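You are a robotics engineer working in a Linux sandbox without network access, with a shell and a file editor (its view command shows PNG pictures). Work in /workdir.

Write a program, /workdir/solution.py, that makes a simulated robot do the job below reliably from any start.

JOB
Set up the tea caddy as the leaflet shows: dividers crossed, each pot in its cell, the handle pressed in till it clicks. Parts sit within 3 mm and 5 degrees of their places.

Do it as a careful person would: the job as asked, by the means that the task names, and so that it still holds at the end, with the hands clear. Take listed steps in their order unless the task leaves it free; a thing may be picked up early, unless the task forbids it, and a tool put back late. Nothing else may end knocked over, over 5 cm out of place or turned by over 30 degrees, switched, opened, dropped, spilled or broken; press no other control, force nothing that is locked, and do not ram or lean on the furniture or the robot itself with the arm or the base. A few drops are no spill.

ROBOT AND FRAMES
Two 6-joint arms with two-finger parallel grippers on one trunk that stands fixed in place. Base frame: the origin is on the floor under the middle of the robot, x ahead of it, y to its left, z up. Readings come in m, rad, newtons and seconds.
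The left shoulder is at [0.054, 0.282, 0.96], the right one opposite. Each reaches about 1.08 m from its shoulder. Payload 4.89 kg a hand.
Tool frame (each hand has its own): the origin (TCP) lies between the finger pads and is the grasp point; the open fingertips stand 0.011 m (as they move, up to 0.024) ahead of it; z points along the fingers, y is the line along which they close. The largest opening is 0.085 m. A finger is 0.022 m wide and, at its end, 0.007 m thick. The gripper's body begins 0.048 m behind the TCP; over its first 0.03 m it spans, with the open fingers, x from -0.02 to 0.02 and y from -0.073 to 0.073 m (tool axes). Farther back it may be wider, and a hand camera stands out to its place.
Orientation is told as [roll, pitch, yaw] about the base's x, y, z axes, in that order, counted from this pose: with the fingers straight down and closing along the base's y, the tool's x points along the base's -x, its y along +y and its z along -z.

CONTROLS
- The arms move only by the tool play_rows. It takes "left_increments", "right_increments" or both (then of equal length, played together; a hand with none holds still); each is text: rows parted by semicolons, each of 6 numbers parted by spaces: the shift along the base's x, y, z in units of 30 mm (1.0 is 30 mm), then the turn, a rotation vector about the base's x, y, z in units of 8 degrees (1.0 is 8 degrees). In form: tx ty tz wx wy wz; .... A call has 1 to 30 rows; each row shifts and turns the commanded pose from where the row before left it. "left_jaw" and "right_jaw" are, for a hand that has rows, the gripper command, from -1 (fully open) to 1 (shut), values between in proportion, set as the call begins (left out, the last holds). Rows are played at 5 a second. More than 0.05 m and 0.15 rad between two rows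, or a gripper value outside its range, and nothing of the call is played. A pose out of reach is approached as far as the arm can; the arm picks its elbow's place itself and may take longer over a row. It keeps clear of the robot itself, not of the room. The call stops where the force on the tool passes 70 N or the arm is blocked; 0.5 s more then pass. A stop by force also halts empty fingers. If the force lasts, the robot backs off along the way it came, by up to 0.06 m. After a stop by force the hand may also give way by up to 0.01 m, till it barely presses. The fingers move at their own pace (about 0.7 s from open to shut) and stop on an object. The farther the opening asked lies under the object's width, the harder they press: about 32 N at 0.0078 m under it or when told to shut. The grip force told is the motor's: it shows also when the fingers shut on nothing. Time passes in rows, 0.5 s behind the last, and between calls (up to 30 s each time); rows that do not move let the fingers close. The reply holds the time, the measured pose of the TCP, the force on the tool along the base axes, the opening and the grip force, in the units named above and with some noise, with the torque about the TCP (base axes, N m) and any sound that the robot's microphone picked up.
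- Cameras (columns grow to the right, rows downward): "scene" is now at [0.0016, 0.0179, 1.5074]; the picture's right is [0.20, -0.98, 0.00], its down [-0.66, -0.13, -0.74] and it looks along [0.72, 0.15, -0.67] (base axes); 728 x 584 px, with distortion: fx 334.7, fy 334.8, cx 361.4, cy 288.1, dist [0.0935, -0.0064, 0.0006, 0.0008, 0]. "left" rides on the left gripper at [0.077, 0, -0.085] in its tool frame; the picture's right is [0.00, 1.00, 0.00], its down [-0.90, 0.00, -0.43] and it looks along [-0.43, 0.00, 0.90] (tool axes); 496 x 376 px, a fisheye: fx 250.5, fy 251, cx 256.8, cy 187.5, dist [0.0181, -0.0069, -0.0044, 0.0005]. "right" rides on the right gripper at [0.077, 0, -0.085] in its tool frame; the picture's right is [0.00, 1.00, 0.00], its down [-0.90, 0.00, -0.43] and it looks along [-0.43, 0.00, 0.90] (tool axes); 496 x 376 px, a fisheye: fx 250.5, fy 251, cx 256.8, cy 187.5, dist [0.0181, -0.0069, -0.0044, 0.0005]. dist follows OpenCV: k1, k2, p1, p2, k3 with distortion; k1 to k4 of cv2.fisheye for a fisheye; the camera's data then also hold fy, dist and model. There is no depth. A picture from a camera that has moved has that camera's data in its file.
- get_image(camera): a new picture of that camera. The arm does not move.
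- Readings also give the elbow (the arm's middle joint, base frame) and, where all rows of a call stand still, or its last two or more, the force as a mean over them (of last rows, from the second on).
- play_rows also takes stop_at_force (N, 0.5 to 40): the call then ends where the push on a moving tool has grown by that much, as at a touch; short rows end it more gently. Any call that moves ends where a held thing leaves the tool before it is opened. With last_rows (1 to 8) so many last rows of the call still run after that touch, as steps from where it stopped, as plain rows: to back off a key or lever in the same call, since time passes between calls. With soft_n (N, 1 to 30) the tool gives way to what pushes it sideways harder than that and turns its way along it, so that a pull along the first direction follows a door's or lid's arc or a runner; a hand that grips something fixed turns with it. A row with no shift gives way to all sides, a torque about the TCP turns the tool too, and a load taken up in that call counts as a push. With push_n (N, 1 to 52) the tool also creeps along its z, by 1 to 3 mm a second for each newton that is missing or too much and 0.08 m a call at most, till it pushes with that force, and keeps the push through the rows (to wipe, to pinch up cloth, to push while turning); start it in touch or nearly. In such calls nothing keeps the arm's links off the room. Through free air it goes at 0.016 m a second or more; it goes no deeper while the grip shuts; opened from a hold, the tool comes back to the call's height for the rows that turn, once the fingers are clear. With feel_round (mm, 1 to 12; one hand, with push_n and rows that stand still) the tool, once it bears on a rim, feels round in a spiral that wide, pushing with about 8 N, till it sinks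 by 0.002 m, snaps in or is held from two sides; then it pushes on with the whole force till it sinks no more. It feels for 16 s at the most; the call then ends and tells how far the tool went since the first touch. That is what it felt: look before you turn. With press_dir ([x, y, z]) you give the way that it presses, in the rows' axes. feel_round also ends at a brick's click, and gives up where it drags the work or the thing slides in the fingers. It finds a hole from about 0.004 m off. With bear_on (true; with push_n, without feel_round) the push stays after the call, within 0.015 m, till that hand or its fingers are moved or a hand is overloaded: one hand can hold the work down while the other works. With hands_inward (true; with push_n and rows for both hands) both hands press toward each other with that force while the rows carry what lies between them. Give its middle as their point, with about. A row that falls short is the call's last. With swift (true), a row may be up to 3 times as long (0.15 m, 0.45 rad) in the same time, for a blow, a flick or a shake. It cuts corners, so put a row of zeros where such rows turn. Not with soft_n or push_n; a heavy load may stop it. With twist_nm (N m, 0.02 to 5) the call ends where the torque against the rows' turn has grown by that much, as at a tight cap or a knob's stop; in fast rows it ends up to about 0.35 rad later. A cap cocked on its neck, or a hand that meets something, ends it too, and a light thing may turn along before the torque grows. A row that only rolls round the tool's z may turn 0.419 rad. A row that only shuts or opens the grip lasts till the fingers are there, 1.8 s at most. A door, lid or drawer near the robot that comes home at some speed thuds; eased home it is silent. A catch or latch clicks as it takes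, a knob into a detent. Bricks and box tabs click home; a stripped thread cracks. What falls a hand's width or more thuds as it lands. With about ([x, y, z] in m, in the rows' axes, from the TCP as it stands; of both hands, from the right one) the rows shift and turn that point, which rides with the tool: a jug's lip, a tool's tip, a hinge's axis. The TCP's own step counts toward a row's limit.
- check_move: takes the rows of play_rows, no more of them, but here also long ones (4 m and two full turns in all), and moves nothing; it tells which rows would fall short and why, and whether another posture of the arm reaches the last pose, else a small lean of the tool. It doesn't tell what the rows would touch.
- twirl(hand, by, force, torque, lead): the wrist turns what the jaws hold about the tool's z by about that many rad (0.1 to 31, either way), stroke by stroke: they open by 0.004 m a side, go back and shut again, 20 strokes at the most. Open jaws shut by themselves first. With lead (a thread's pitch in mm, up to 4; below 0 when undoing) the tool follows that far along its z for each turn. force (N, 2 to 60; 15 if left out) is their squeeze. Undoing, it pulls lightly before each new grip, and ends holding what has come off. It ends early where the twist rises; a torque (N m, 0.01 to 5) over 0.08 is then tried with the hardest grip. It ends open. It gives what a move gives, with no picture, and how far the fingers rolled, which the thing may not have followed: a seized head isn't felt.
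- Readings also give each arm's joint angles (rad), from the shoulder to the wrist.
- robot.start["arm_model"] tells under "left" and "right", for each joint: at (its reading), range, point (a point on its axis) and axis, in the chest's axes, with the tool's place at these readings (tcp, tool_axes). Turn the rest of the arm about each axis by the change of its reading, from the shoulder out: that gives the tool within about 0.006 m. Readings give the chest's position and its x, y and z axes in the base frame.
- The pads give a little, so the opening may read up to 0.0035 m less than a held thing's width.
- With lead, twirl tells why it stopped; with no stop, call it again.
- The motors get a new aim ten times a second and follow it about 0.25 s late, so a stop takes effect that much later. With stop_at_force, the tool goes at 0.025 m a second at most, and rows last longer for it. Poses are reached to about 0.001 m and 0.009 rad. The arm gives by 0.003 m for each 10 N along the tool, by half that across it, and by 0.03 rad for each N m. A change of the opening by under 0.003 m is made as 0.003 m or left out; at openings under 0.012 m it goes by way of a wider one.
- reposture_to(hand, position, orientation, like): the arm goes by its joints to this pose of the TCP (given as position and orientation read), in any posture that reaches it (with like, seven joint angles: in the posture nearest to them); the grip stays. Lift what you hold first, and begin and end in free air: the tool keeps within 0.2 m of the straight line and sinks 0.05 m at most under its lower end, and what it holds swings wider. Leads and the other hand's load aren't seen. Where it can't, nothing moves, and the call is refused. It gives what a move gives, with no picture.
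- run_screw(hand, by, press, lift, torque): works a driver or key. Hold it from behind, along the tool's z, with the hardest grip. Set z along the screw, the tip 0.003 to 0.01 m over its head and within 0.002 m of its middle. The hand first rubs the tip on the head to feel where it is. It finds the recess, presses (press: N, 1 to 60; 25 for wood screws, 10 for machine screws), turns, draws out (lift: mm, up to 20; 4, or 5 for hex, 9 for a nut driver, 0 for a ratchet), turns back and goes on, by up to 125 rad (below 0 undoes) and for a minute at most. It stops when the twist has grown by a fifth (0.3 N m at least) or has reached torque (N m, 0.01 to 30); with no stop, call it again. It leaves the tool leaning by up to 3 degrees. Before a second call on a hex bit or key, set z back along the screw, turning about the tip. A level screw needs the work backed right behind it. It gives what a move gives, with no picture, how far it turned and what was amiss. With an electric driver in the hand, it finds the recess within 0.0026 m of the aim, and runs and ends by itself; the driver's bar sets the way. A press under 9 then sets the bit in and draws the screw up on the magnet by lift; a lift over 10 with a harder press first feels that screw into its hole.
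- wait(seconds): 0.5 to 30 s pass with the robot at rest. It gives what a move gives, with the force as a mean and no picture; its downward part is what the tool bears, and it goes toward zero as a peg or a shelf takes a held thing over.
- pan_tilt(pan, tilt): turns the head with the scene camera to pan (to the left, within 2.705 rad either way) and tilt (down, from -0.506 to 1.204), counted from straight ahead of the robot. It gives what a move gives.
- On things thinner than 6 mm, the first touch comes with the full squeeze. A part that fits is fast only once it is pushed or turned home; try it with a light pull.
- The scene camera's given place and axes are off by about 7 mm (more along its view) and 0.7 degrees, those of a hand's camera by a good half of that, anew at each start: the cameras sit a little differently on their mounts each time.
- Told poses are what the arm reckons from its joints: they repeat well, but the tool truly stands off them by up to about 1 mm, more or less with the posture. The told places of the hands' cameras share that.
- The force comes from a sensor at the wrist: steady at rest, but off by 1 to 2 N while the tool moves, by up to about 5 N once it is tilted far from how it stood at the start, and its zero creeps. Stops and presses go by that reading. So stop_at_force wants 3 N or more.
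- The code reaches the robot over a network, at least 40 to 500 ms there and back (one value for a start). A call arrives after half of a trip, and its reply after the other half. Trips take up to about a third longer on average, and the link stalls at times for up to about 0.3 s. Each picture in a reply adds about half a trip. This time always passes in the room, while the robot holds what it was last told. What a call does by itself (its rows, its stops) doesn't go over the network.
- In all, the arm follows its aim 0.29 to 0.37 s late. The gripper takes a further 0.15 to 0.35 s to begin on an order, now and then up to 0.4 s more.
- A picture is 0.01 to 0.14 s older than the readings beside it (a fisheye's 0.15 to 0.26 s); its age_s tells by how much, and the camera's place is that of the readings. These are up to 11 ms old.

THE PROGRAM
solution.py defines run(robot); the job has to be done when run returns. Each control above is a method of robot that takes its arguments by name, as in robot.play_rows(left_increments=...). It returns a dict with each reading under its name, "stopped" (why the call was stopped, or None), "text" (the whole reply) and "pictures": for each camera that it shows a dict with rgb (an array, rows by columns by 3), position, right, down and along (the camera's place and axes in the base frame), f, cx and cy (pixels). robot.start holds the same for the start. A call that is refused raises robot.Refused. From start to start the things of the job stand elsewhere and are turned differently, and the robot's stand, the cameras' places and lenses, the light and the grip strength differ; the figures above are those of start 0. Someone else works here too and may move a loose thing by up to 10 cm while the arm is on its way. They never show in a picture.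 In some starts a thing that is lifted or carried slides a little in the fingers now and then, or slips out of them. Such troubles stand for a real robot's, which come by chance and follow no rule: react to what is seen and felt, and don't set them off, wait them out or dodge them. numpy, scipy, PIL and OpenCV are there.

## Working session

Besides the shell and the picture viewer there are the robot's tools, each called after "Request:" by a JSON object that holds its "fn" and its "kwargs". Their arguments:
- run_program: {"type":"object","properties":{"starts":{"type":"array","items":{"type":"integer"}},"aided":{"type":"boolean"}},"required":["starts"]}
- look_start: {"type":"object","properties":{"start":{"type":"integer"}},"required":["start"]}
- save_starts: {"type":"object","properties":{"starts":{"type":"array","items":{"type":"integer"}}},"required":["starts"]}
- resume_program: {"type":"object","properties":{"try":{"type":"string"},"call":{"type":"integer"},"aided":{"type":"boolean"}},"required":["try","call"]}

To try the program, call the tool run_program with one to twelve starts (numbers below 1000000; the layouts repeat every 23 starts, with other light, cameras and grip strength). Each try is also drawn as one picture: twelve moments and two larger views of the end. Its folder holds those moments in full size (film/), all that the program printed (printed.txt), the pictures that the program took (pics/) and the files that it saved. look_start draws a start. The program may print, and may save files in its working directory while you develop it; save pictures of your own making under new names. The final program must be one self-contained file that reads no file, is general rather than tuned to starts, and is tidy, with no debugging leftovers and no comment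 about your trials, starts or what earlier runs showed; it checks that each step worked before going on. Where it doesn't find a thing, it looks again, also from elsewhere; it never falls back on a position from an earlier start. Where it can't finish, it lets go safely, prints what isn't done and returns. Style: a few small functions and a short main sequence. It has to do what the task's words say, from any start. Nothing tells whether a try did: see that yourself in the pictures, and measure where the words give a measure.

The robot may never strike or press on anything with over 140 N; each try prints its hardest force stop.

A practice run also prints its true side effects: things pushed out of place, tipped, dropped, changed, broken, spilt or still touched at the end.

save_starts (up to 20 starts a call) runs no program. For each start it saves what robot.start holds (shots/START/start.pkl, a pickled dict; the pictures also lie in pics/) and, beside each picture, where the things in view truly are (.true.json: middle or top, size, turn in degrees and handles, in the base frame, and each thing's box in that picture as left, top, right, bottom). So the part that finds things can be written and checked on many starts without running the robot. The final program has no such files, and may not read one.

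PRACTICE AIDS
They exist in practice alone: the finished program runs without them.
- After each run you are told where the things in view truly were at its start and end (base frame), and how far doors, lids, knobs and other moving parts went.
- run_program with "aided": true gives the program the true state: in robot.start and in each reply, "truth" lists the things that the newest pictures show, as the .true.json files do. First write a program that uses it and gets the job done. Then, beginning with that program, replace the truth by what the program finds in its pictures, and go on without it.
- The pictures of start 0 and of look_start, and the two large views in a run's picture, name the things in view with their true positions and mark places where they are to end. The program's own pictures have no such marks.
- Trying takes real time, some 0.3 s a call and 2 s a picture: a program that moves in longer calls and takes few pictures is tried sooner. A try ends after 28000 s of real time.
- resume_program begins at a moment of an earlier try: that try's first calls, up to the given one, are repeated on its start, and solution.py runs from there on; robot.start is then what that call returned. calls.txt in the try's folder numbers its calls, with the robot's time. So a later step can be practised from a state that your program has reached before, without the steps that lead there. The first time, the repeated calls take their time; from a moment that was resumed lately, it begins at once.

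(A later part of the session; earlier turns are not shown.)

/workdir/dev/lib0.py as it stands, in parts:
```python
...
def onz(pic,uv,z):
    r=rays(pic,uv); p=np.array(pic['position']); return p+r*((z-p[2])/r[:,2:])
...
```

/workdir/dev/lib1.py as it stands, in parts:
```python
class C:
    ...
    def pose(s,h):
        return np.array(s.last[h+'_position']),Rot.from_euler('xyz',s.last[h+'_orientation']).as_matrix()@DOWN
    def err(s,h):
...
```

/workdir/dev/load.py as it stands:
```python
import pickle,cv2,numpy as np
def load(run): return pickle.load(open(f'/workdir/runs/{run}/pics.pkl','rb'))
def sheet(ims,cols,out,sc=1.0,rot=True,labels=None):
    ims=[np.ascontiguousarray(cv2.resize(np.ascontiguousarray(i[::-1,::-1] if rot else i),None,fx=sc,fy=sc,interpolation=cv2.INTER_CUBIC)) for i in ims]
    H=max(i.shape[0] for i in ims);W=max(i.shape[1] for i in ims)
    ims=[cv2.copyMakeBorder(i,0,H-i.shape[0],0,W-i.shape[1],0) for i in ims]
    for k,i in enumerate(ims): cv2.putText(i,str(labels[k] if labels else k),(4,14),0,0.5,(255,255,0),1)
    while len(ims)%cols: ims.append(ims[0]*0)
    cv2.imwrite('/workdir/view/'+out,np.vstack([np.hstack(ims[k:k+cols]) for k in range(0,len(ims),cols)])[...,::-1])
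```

View /workdir/view/a.png

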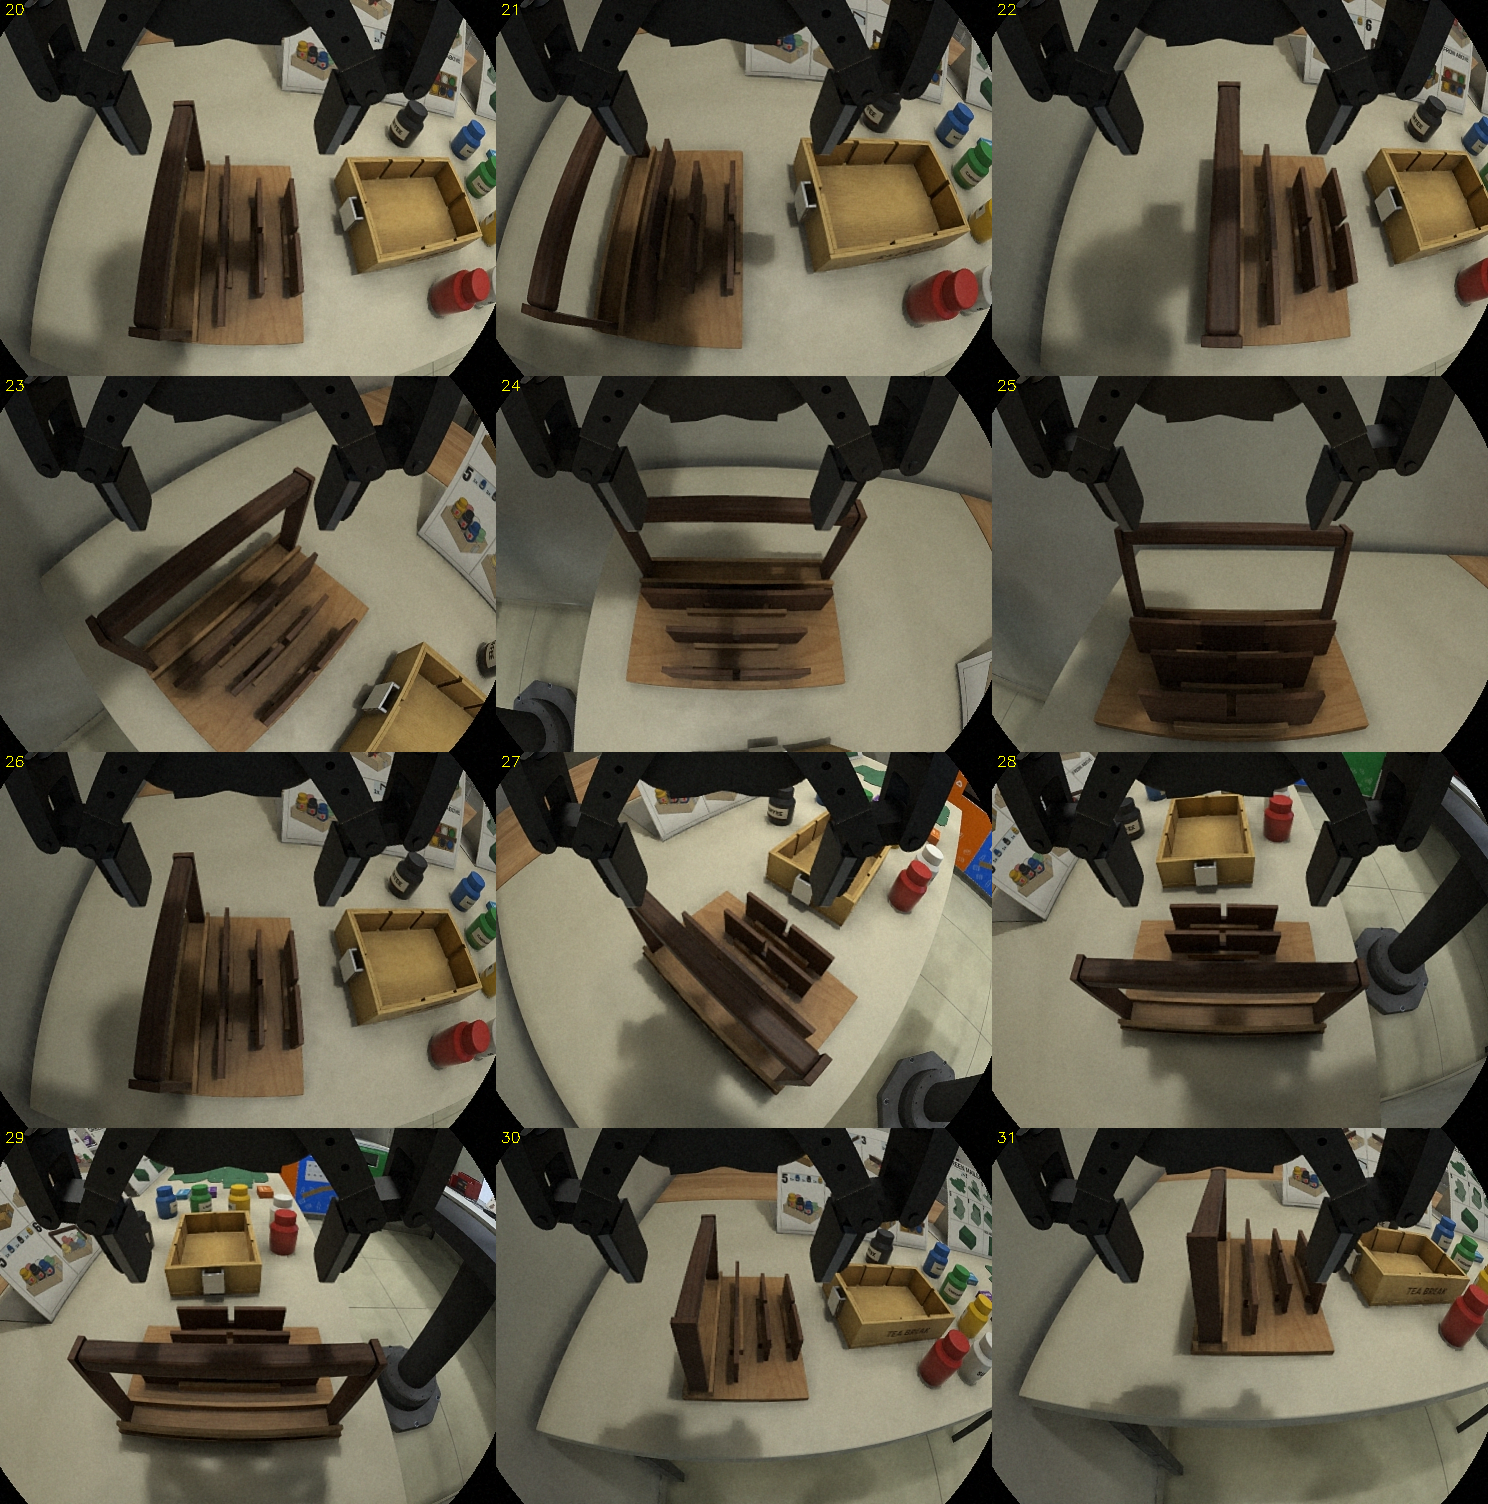

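View /workdir/view/b.png

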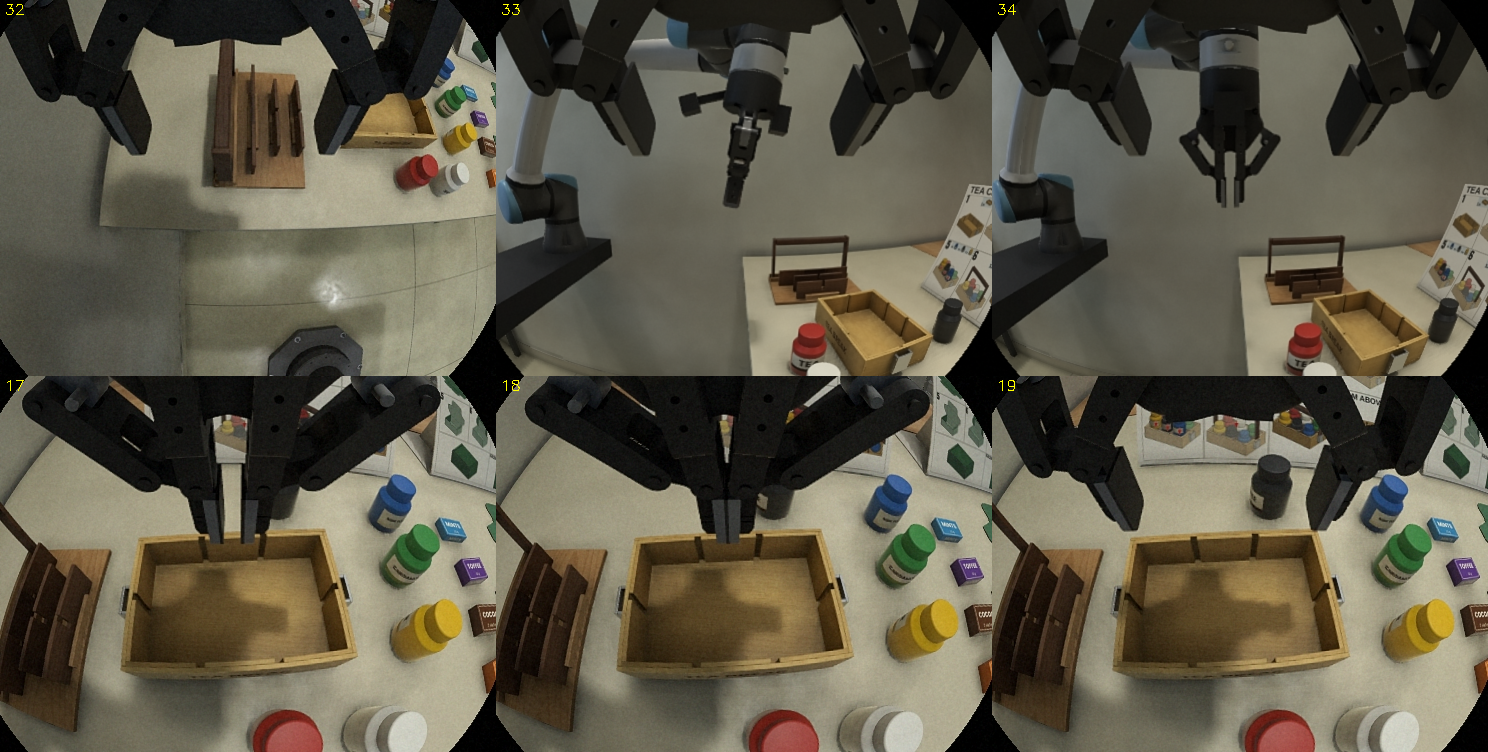

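```bash
cd /workdir/dev; python3 - <<'E'
from load import *
P=load('005_start3')
sheet([p['pic']['rgb'] for p in [P[3],P[8],P[12],P[13]]],2,'a.png',1.6,labels=[3,8,12,13])
r=lambda i:P[i]['pic']['rgb'][::-1,::-1]
sheet([r(12)[130:290,120:340],r(13)[216:376,120:340],r(33)[0:220,160:320],r(34)[20:220,160:320]],2,'b.png',3.5,rot=False)
E
```

```text
(no output)
```

View /workdir/view/a.png

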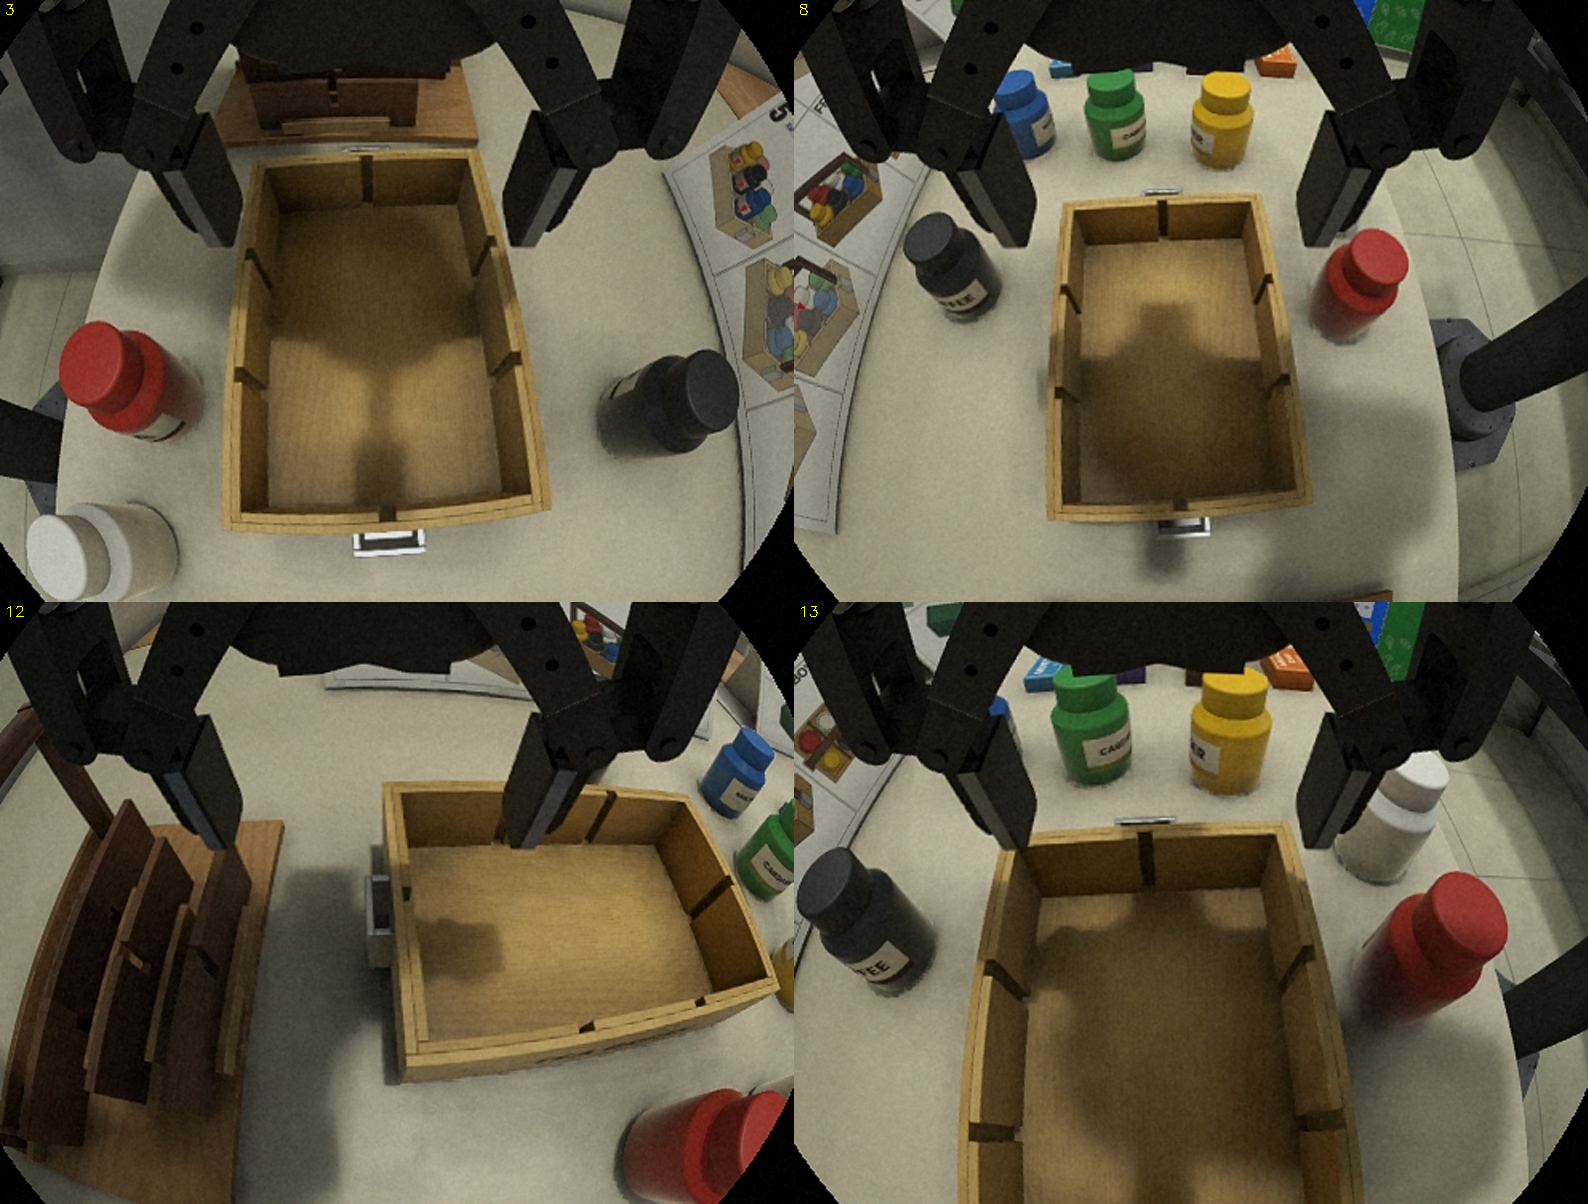

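```bash
cd /workdir/dev; cat > vis0.py <<'E'
import numpy as np, cv2
from scipy.spatial.transform import Rotation
MM=0.001
DOWN = np.diag([-1.0, 1.0, -1.0])
def unit(v):
    v=np.asarray(v,float); return v/(np.linalg.norm(v,axis=-1,keepdims=True)+1e-12)
def frame(position=(0,0,0), turn=(0,0,0)):
    T=np.eye(4); T[:3,3]=position; T[:3,:3]=Rotation.from_rotvec(turn).as_matrix(); return T
def apply(T,P): return np.asarray(P)@T[:3,:3].T+T[:3,3]
inv=np.linalg.inv
def box(x0,x1,y0,y1,z0,z1): return np.array([[x0,y0,z0],[x1,y1,z1]])*MM
def mirrored(b,axes='xy'):
    out=[b]
    for a in axes:
        s=np.where(np.arange(3)=='xy'.index(a),-1,1)
        out+= [np.sort(o*s,axis=0) for o in out]
    return out
def inside(boxes,P):
    P=P[:,None]; return ((P>boxes[:,0])&(P<boxes[:,1])).all(2).any(1)
def creases(boxes,step=2.5*MM,counts=None):
    pts,tan,ids=[],[],[]; cs=[]
    for bi,(lo,hi) in enumerate(boxes):
        for a in range(3):
            b,c=np.eye(3)[[(a+1)%3,(a+2)%3]]; e=np.eye(3)[a]
            n=max(1,int((hi-lo)[a]/step)) if counts is None else counts[len(cs)]
            cs.append(n)
            line=lo+np.outer((np.arange(n)+0.5)/n,e*(hi-lo))
            for i in(0,1):
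                for j in(0,1):
                    p=line+(i*b+j*c)*(hi-lo)
                    k=sum(inside(boxes,p+2e-4*(s*b+t*c)) for s in(-1,1) for t in(-1,1))
                    pts.append(p); tan.append(np.tile(e,(n,1))); ids.append(k)
    return np.vstack(pts),np.vstack(tan),np.concatenate(ids),cs
def hidden(boxes,eye,P,gap=0.0012):
    d=P-eye; d=np.where(abs(d)<1e-9,1e-9,d); L=np.linalg.norm(d,axis=1)
    a=(boxes[None,:,0]+1e-5-eye)/d[:,None]; b=(boxes[None,:,1]-1e-5-eye)/d[:,None]
    t0=np.minimum(a,b).max(2); t1=np.maximum(a,b).min(2)
    return ((t0<t1)&(t1>0)&(t0<(1-gap/L)[:,None])).any(1)
def tip_ahead(w): return (-0.0332+np.sqrt(0.0575**2-(w/2-0.0057)**2))
def gripper_boxes(w):
    h=w/2/MM; t=tip_ahead(w)/MM
    B=mirrored(box(-13,13,h-1.5,h+10,t-45,t+1.5),'y')+mirrored(box(-10,10,h,h+17,t-45,t-8),'y')+mirrored(box(-21,21,h-3,h+36,t-65,t-36),'y')+mirrored(box(-21,21,min(h-3,12),80,-90,t-50),'y')+[box(-40,40,-45,45,-150,-56)]
    return np.array(B)
class View:
    def __init__(s,pic,tool=None,width=None):
        s.pic=pic; s.told=np.eye(4); s.told[:3]=np.column_stack([pic['right'],pic['down'],pic['along'],pic['position']])
        s.told[:3,:3]=Rotation.from_matrix(s.told[:3,:3]).as_matrix()
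        s.f=np.array([pic['f'],pic['fy']]); s.c=np.array([pic['cx'],pic['cy']]); s.k=np.array(pic['dist'],float)
        s.img=pic['rgb'].astype(np.float32); s.tool=tool; s.width=width
    def pixels(s,P):
        x,y,z=np.moveaxis(P,-1,0); k=s.k
        if s.pic['model']=='fisheye':
            r=np.hypot(x,y)+1e-12; t=np.arctan2(r,z); t2=t*t
            g=t*(1+t2*(k[0]+t2*(k[1]+t2*(k[2]+t2*k[3]))))/r; a,b=x*g,y*g
        else:
            x,y=x/z,y/z; r2=x*x+y*y; g=1+r2*(k[0]+r2*(k[1]+r2*k[4]))
            a=x*g+2*k[2]*x*y+k[3]*(r2+2*x*x); b=y*g+k[2]*(r2+2*y*y)+2*k[3]*x*y
        return np.stack([a,b],-1)*s.f+s.c
    def valid(s,uv,m=4):
        h,w=s.img.shape[:2]
        return (uv[...,0]>m)&(uv[...,0]<w-1-m)&(uv[...,1]>m)&(uv[...,1]<h-1-m)&((np.linalg.norm((uv-s.c)/s.f,axis=-1)<1.03)|(s.pic['model']!='fisheye'))
def search(view,uv,nrm,reach):
    s=np.arange(-reach-1.5,reach+1.6,0.5); tan=nrm[:,::-1]*[1,-1]
    prof=0
    for t in(-1.5,0,1.5):
        q=(uv[:,None]+t*tan[:,None]+s[None,:,None]*nrm[:,None]).astype(np.float32)
        prof=prof+cv2.remap(view.img,q[...,0],q[...,1],cv2.INTER_CUBIC,borderMode=cv2.BORDER_REPLICATE)/3
    g=np.linalg.norm(prof[:,3:]-prof[:,:-3],axis=2); sc=(s[3:]+s[:-3])/2
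    lev=np.linalg.norm(prof[:,3:]+prof[:,:-3],axis=2)/2
    peak=(g[:,1:-1]>=g[:,:-2])&(g[:,1:-1]>g[:,2:])
    con=(g/(lev+40))[:,1:-1]
    score=np.where(peak,np.minimum(con,0.25)*np.exp(-0.5*(sc[1:-1]/(0.7*reach))**2),0)
    i=score.argmax(1); r=np.arange(len(uv))
    a,b,c=g[r,i],g[r,i+1],g[r,i+2]
    off=sc[i+1]+0.25*(a-c)/np.minimum(a-2*b+c,-1e-6)
    return off,con[r,i]*(score[r,i]>0)
def tool_of(read,h):
    T=np.eye(4); T[:3,3]=read[h+'_position']; T[:3,:3]=Rotation.from_euler('xyz',read[h+'_orientation']).as_matrix()@DOWN; return T
E
cat > dimfit.py <<'E'
from vis0 import *
from load import *
from scipy.optimize import least_squares
def dimfit(views,make,par,free,reaches=(8,5,3,2,1.5,1.5),draw=None,minz=None,others=None):
    par=dict(par)
    def poses(p):
        return frame([p['x']*MM,p['y']*MM,p['z']*MM],[p.get('rx',0)*MM,p.get('ry',0)*MM,0])@frame(turn=[0,0,np.radians(p['yaw'])]), frame([p['cx']*MM,p['cy']*MM,p['cz']*MM],[p['ax']*MM,p['ay']*MM,p['az']*MM])
    for it,reach in enumerate(reaches):
        B=np.array(make(par)); P,T,K,cs=creases(B); O,F=poses(par); obs=[]
        for v in views:
            C=inv(v.told@F)@O; eye=inv(C)[:3,3]
            ok=(K%2==1)
            if minz is not None: ok&=P[:,2]>minz
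            ok&=~hidden(B,eye,P)
            G=inv(v.tool)@O; ok&=~hidden(gripper_boxes(v.width),apply(G,eye),apply(G,P))
            uv=v.pixels(apply(C,P)); d=v.pixels(apply(C,P+T*MM))-uv; ok&=v.valid(uv)&(np.linalg.norm(d,axis=1)>0.3)
            i=np.flatnonzero(ok); n=unit(d[i])[:,::-1]*[1,-1]
            off,con=search(v,uv[i],n,reach); g=con>0.04
            obs.append((i[g],uv[i][g]+n[g]*off[g,None],n[g],np.minimum(con[g],0.2)/0.2,uv[i]))
        fr=[k for k in free if it>=2 or k in('x','y','yaw','cx','cy','cz','ax','ay','az')]
        def res(x,split=False):
            p=dict(par); p.update(zip(fr,x)); O,F=poses(p); Q=creases_fast(np.array(make(p)),cs)
            r=[((((v.pixels(apply(inv(v.told@F)@O,Q[i]))-v.c)*(1+p.get('df',0)*MM)+v.c)-u)*n).sum(1)*w for v,(i,u,n,w,_) in zip(views,obs)]
            return r if split else np.concatenate(r+[0.05*(x-x0)])
        x0=np.array([par[k] for k in fr],float)
        s=least_squares(res,x0,loss='cauchy',f_scale=max(0.25,reach/5),diff_step=None,x_scale=1.0,max_nfev=15); par.update(zip(fr,s.x))
    print(' '.join('%s %.2f'%kv for kv in par.items() if kv[0] in free))
    print('median abs res',[round(float(np.median(abs(r))),2) for r in res(s.x,True)])
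    if draw:
        ims=[]
        for v,(i,u,n,w,uv) in zip(views,obs):
            im=cv2.resize(np.clip(v.img*1.3,0,255).astype(np.uint8),None,fx=3,fy=3,interpolation=cv2.INTER_CUBIC)
            for q in uv: cv2.circle(im,tuple(np.round((q+0.5)*3-0.5).astype(int)),1,(0,255,255),-1)
            ims.append(im)
        return par,ims
    return par,None
def creases_fast(boxes,cs):
    pts=[];k=0;I=np.eye(3)
    for lo,hi in boxes:
        for a in range(3):
            b,c,e=I[(a+1)%3],I[(a+2)%3],I[a]; n=cs[k];k+=1
            line=lo+np.outer((np.arange(n)+0.5)/n,e*(hi-lo))
            pts+=[line+(i*b+j*c)*(hi-lo) for i in(0,1) for j in(0,1)]
    return np.vstack(pts)
def mkviews(P,idx): return [View(P[i]['pic'],tool_of(P[i]['read'],P[i]['hand']),P[i]['read'][P[i]['hand']+'_width']) for i in idx]
def caddy(p):
    OX,OY,IX,IY,H,F,GX,GW,GD,SZ,SB,SW,SX,ST=[p[k] for k in 'OX OY IX IY H F GX GW GD SZ SB SW SX ST'.split()]
    B=[box(-OX,OX,-OY,OY,0,F)]+mirrored(box(-OX,OX,IY+GD,OY,F,H),'y')+mirrored(box(IX+GD,OX,-IY-GD,IY+GD,F,H),'x')
    B+=mirrored(box(GX+GW,IX+GD,IY,IY+GD,F,H))+mirrored(box(-GX+GW,GX-GW,IY,IY+GD,F,H),'y')+mirrored(box(IX,IX+GD,GW,IY,F,H))
    B+=mirrored(box(SX-ST,SX,-SW,SW,SB,SZ),'x')+mirrored(box(OX,SX-ST,SW-ST,SW,SB,SZ))
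    return B
E
cat > f1.py <<'E'
from dimfit import *
P=load('005_start3'); V=mkviews(P,range(14))
par=dict(x=821,y=96,z=740,yaw=-87,cx=0,cy=0,cz=0,ax=0,ay=0,az=0,OX=94,OY=64.5,IX=86,IY=56.5,H=52,F=6,GX=29.5,GW=3,GD=4,SZ=46,SB=20,SW=13,SX=104.5,ST=2,df=0,rx=0,ry=0)
free=[k for k in par if k not in('H','df','rx','ry')]
par,ims=dimfit(V,caddy,par,free,draw=True,minz=0.001)
pickle.dump(par,open('caddy.par','wb'))
sheet([ims[3],ims[12]],1,'a.png',0.75)
dimfit(V,caddy,par,free+['df','rx','ry'],minz=0.001,reaches=(1.5,)*4)
E
time python3 f1.py
```

```text
x 820.83 y 95.70 z 740.39 yaw -86.56 cx -3.27 cy 3.90 cz -3.38 ax -4.26 ay -1.97 az 1.18 OX 93.96 OY 64.39 IX 86.08 IY 56.60 F 10.48 GX 29.51 GW 3.38 GD 3.85 SZ 45.55 SB 13.70 SW 13.59 SX 104.02 ST 2.27
median abs res [0.27, 0.19, 0.16, 0.18, 0.23, 0.2, 0.19, 0.2, 0.23, 0.2, 0.21, 0.42, 0.23, 0.19]
x 820.84 y 95.69 z 740.45 yaw -86.56 cx -3.26 cy 3.93 cz -3.04 ax -4.28 ay -2.01 az 1.05 OX 93.95 OY 64.38 IX 86.07 IY 56.59 F 10.52 GX 29.51 GW 3.38 GD 3.86 SZ 45.63 SB 13.89 SW 13.60 SX 104.05 ST 2.33 df -1.81 rx -0.94 ry -0.04
median abs res [0.27, 0.2, 0.16, 0.17, 0.22, 0.2, 0.2, 0.19, 0.24, 0.2, 0.21, 0.42, 0.21, 0.17]
real	0m6.366s
user	0m10.169s
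sys	0m0.236s
```

View /workdir/view/a.png

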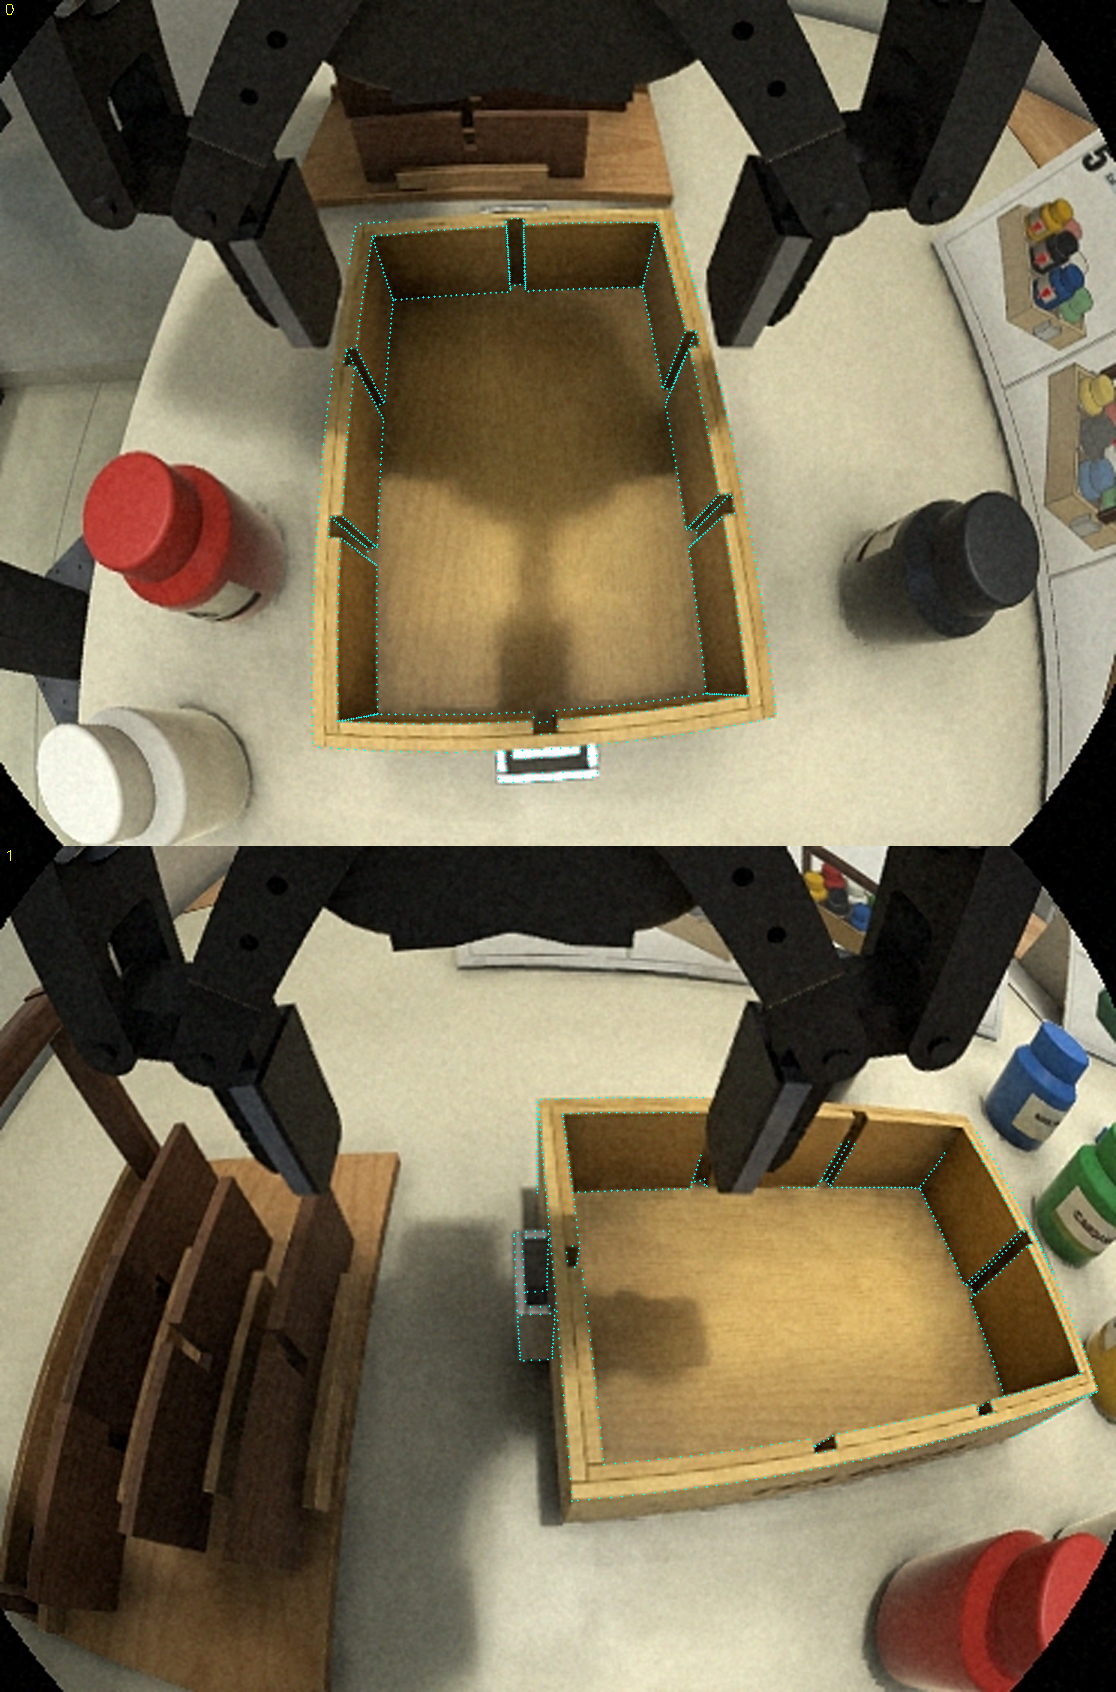

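```bash
cd /workdir/dev; cat > f2.py <<'E'
from dimfit import *
P=load('005_start3'); V=mkviews(P,range(20,33))
c=pickle.load(open('caddy.par','rb'))
par={k:c[k] for k in 'z cx cy cz ax ay az'.split()}
par.update(x=791,y=324,yaw=-1,RX=108,RY=70,RZ=8,y1=-59,y2=-24,y3=11,y4=51,T=2.5,SL=59.5,LL=89,DH=50,NW=3.3,NZ=29,RG=3.5,RT=4,RH=20,R1=36,R3=53,R4=106,HG=11,HX=101,HT=6,HW=10,HH=120,BW=7,BH=16,BT=120,x1=0,x2=0,x3=0,x4=0)
def rack(p):
    globals().update(p)
    B=[box(-RX,RX,-RY,RY,0,RZ)]
    def at(bs,x,y): return [b+[x*MM,y*MM,0] for b in bs]
    short=[box(-SL,SL,-T,T,RZ,NZ)]+mirrored(box(NW,SL,-T,T,NZ,DH),'x')
    B+=at(short,x1,y1)+at(short,x2,y2)+at([box(-LL,LL,-T,T,NZ,DH),box(-29.5+NW,29.5-NW,-T,T,RZ,NZ)]+mirrored(box(29.5+NW,LL,-T,T,RZ,NZ),'x'),x3,y3)
    B+=at(mirrored(box(HX-HT,HX,-HW,HW,RZ,HH),'x')+[box(-HX+HT,HX-HT,-BW,BW,BT-BH,BT)],x4,y4)
    for yy,l,g in((y1,R1,RG),(y2,R1,RG),(y3,R3,RG),(y4,R4,HG)): B+=at(mirrored(box(-l,l,g,g+RT,RZ,RH),'y'),0,yy)
    return B
free=[k for k in par if k not in 'z cx cy cz ax ay az'.split()]
par,ims=dimfit(V,rack,par,free,draw=True,minz=0.001,reaches=(3,3,3,3,2,2,1.5,1.5))
pickle.dump(par,open('rack.par','wb'))
sheet([ims[3][100:900,450:1450],ims[8][50:750,250:1350],ims[10][250:950,500:1100],ims[5][0:700,400:1300]],2,'a.png',0.8)
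E
time python3 f2.py
```

```text
x 791.04 y 324.24 yaw -0.79 RX 107.83 RY 69.79 RZ 7.88 y1 -58.86 y2 -23.78 y3 11.23 y4 51.31 T 2.43 SL 59.44 LL 89.01 DH 50.01 NW 3.19 NZ 28.51 RG 3.81 RT 4.55 RH 19.32 R1 39.57 R3 49.71 R4 105.78 HG 11.26 HX 100.84 HT 5.78 HW 9.99 HH 119.97 BW 8.84 BH 10.53 BT 117.47 x1 0.11 x2 0.10 x3 0.15 x4 0.09
median abs res [0.25, 0.24, 0.19, 0.23, 0.23, 0.29, 0.22, 0.21, 0.2, 0.23, 0.26, 0.27, 0.24]
real	0m12.415s
user	0m21.503s
sys	0m0.216s
```

View /workdir/view/a.png

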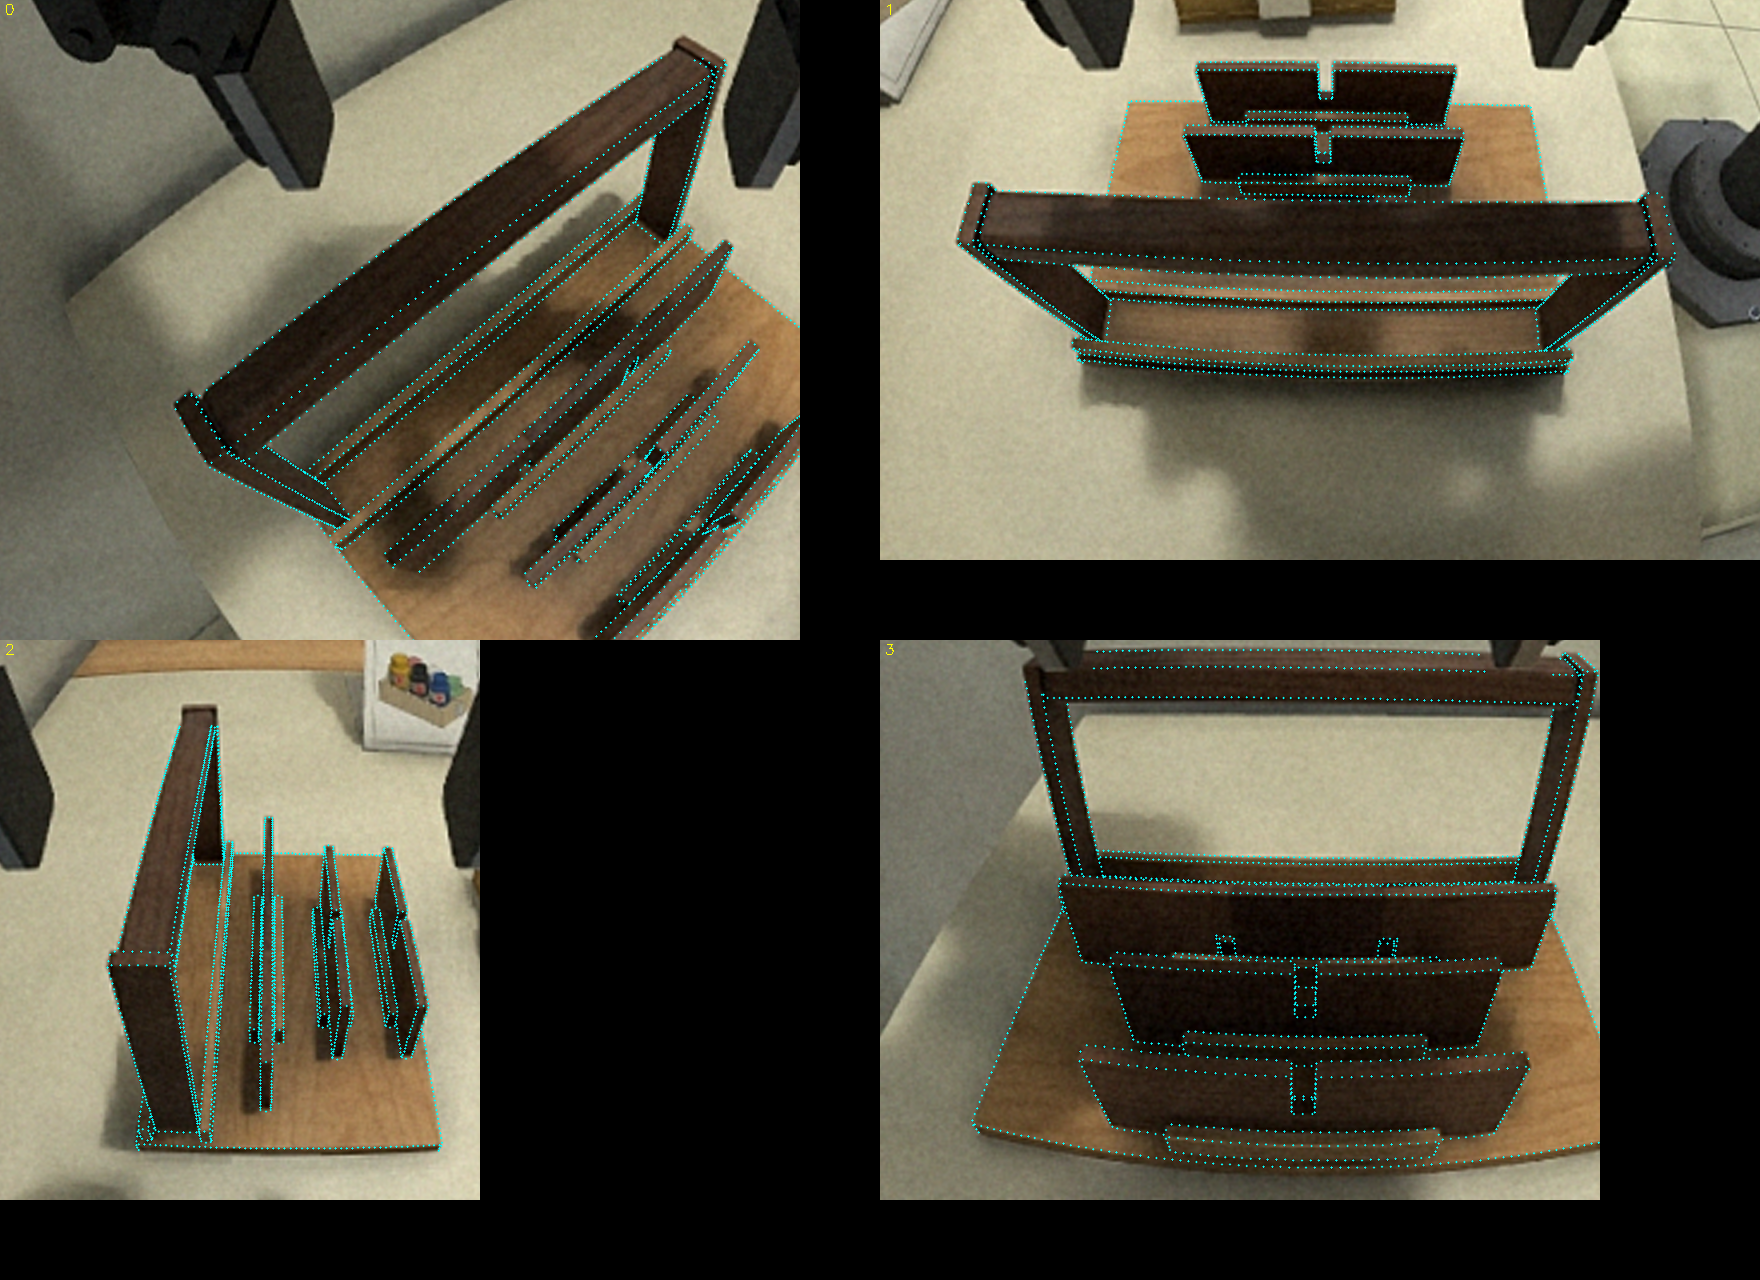

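```bash
cd /workdir/dev; cat > f3.py <<'E'
from dimfit import *
P=load('005_start3')
c=pickle.load(open('caddy.par','rb'))
F=frame([c['cx']*MM,c['cy']*MM,c['cz']*MM],[c['ax']*MM,c['ay']*MM,c['az']*MM])
V=mkviews(P,range(14))
def potpts(p,eye):
    x,y,R,Hb,r,H=p; a=np.linspace(0,2*np.pi,48,endpoint=False); ring=np.c_[np.cos(a),np.sin(a),0*a]; tg=np.c_[-np.sin(a),np.cos(a),0*a]
    o=np.array([x,y,740.4]); e=eye/MM-o; d=np.hypot(*e[:2]); az=np.arctan2(e[1],e[0])
    Ps=[ring*r+[0,0,H],ring*R+[0,0,Hb]];Ts=[tg,tg]; near=np.cos(a-az)
    ok=[near<2,near>-0.3]
    for rad,z0,z1 in((R,8,Hb-4),(r,Hb+3,H-3)):
        for s in(-1,1):
            b=az+s*np.arccos(min(1,rad/d)); z=np.linspace(z0,z1,10)
            Ps.append(np.c_[0*z+rad*np.cos(b),0*z+rad*np.sin(b),z]);Ts.append(np.tile([0,0,1.],(10,1)));ok.append(z>0)
    return (np.vstack(Ps)+o)*MM,np.vstack(Ts),np.concatenate(ok)
for nm,xy in dict(red=(701,58),white=(692,-28),green=(868,-105),yellow=(779,-95),black=(969,43),blue=(953,-114)).items():
    p=np.array([*xy,25,56,18,74.])
    for reach in(3,3,2,1.5):
        obs=[]
        for v in V:
            C=v.told@F; Q,T,ok=potpts(p,C[:3,3]); G=inv(v.tool)
            ok&=~hidden(gripper_boxes(v.width),apply(G,C[:3,3]),apply(G,Q))
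            uv=v.pixels(apply(inv(C),Q)); d=v.pixels(apply(inv(C),Q+T*MM))-uv; ok&=v.valid(uv)
            i=np.flatnonzero(ok)
            if len(i)<30: continue
            n=unit(d[i])[:,::-1]*[1,-1]; off,con=search(v,uv[i],n,reach); g=con>0.04
            obs.append((v,C,i[g],uv[i][g]+n[g]*off[g,None],n[g],np.minimum(con[g],.2)/.2))
        res=lambda p:np.concatenate([((v.pixels(apply(inv(C),potpts(p,C[:3,3])[0][i]))-u)*n).sum(1)*w for v,C,i,u,n,w in obs])
        p=least_squares(res,p,loss='cauchy',f_scale=0.4).x
    print(nm,p.round(1),len(obs),np.median(abs(res(p))))
# fingers
for i in (14,15,16,17,19):
    v=mkviews(P,[i])[0]; C=inv(v.told@F)@v.tool; w=v.width
    print(i,w,'tip',tip_ahead(w), 'mount',(inv(v.tool)@v.told)[:3,3].round(4))
ims=[]
for i in (19,15,17):
    v=mkviews(P,[i])[0]; C=inv(v.told@F)@v.tool; w=v.width;h=w/2/MM;t=tip_ahead(w)/MM
    B=np.array(mirrored(box(-11,11,h,h+6.6,t-37.5,t),'y')); Q,T,K,_=creases(B,step=MM); ok=~hidden(B,inv(C)[:3,3],Q)
    im=cv2.resize(np.clip(v.img*2,0,255).astype(np.uint8),None,fx=5,fy=5,interpolation=cv2.INTER_CUBIC)
    for q in v.pixels(apply(C,Q[ok])): cv2.circle(im,tuple(np.round((q+0.5)*5-0.5).astype(int)),1,(255,0,0),-1)
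    ims.append(im[1000:1600,500:2150])
sheet(ims,1,'a.png',0.8)
# table and wall
from lib0 import onz
p=P[32]['pic']; fl=lambda u,v:[495-u,375-v]
print('table corner/left edge',onz(p,[fl(100,225),fl(106,160),fl(300,227),fl(450,221)],0.74).round(3),'wall foot',onz(p,[fl(183,260),fl(185,360)],0).round(3))
E
python3 f3.py
```

```text
red [701.   58.   24.9  48.   18.2  73.5] 13 0.3505173097151649
white [692.3 -28.   24.6  47.8  18.7  73.1] 8 0.255776973944115
green [ 868.3 -104.7   24.7   48.1   18.6   73.5] 7 0.2620915273731632
yellow [779.5 -95.   24.7  48.3  18.7  73.4] 6 0.26486317902925677
black [968.9  43.5  24.3  51.4  18.4  74. ] 8 0.37783852941396523
blue [ 953.2 -113.8   24.7   60.    18.7   74. ] 5 0.19804177822134292
14 0.0644 tip 0.0178294032886923 mount [ 0.0773  0.0007 -0.0841]
15 0.0423 tip 0.022185444838874413 mount [ 0.0773  0.0007 -0.0841]
16 0.0212 tip 0.024090836963689057 mount [ 0.0773  0.0007 -0.0841]
17 0.0087 tip 0.024284149989366635 mount [ 0.0773  0.0007 -0.0841]
19 0.0853 tip 0.010856185717785426 mount [ 0.0773  0.0006 -0.0841]
table corner/left edge [[ 0.616  0.582  0.74 ]
 [ 0.726  0.586  0.74 ]
 [ 0.619  0.27   0.74 ]
 [ 0.614 -0.043  0.74 ]] wall foot [[0.535 0.602 0.   ]
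 [0.06  0.598 0.   ]]
```

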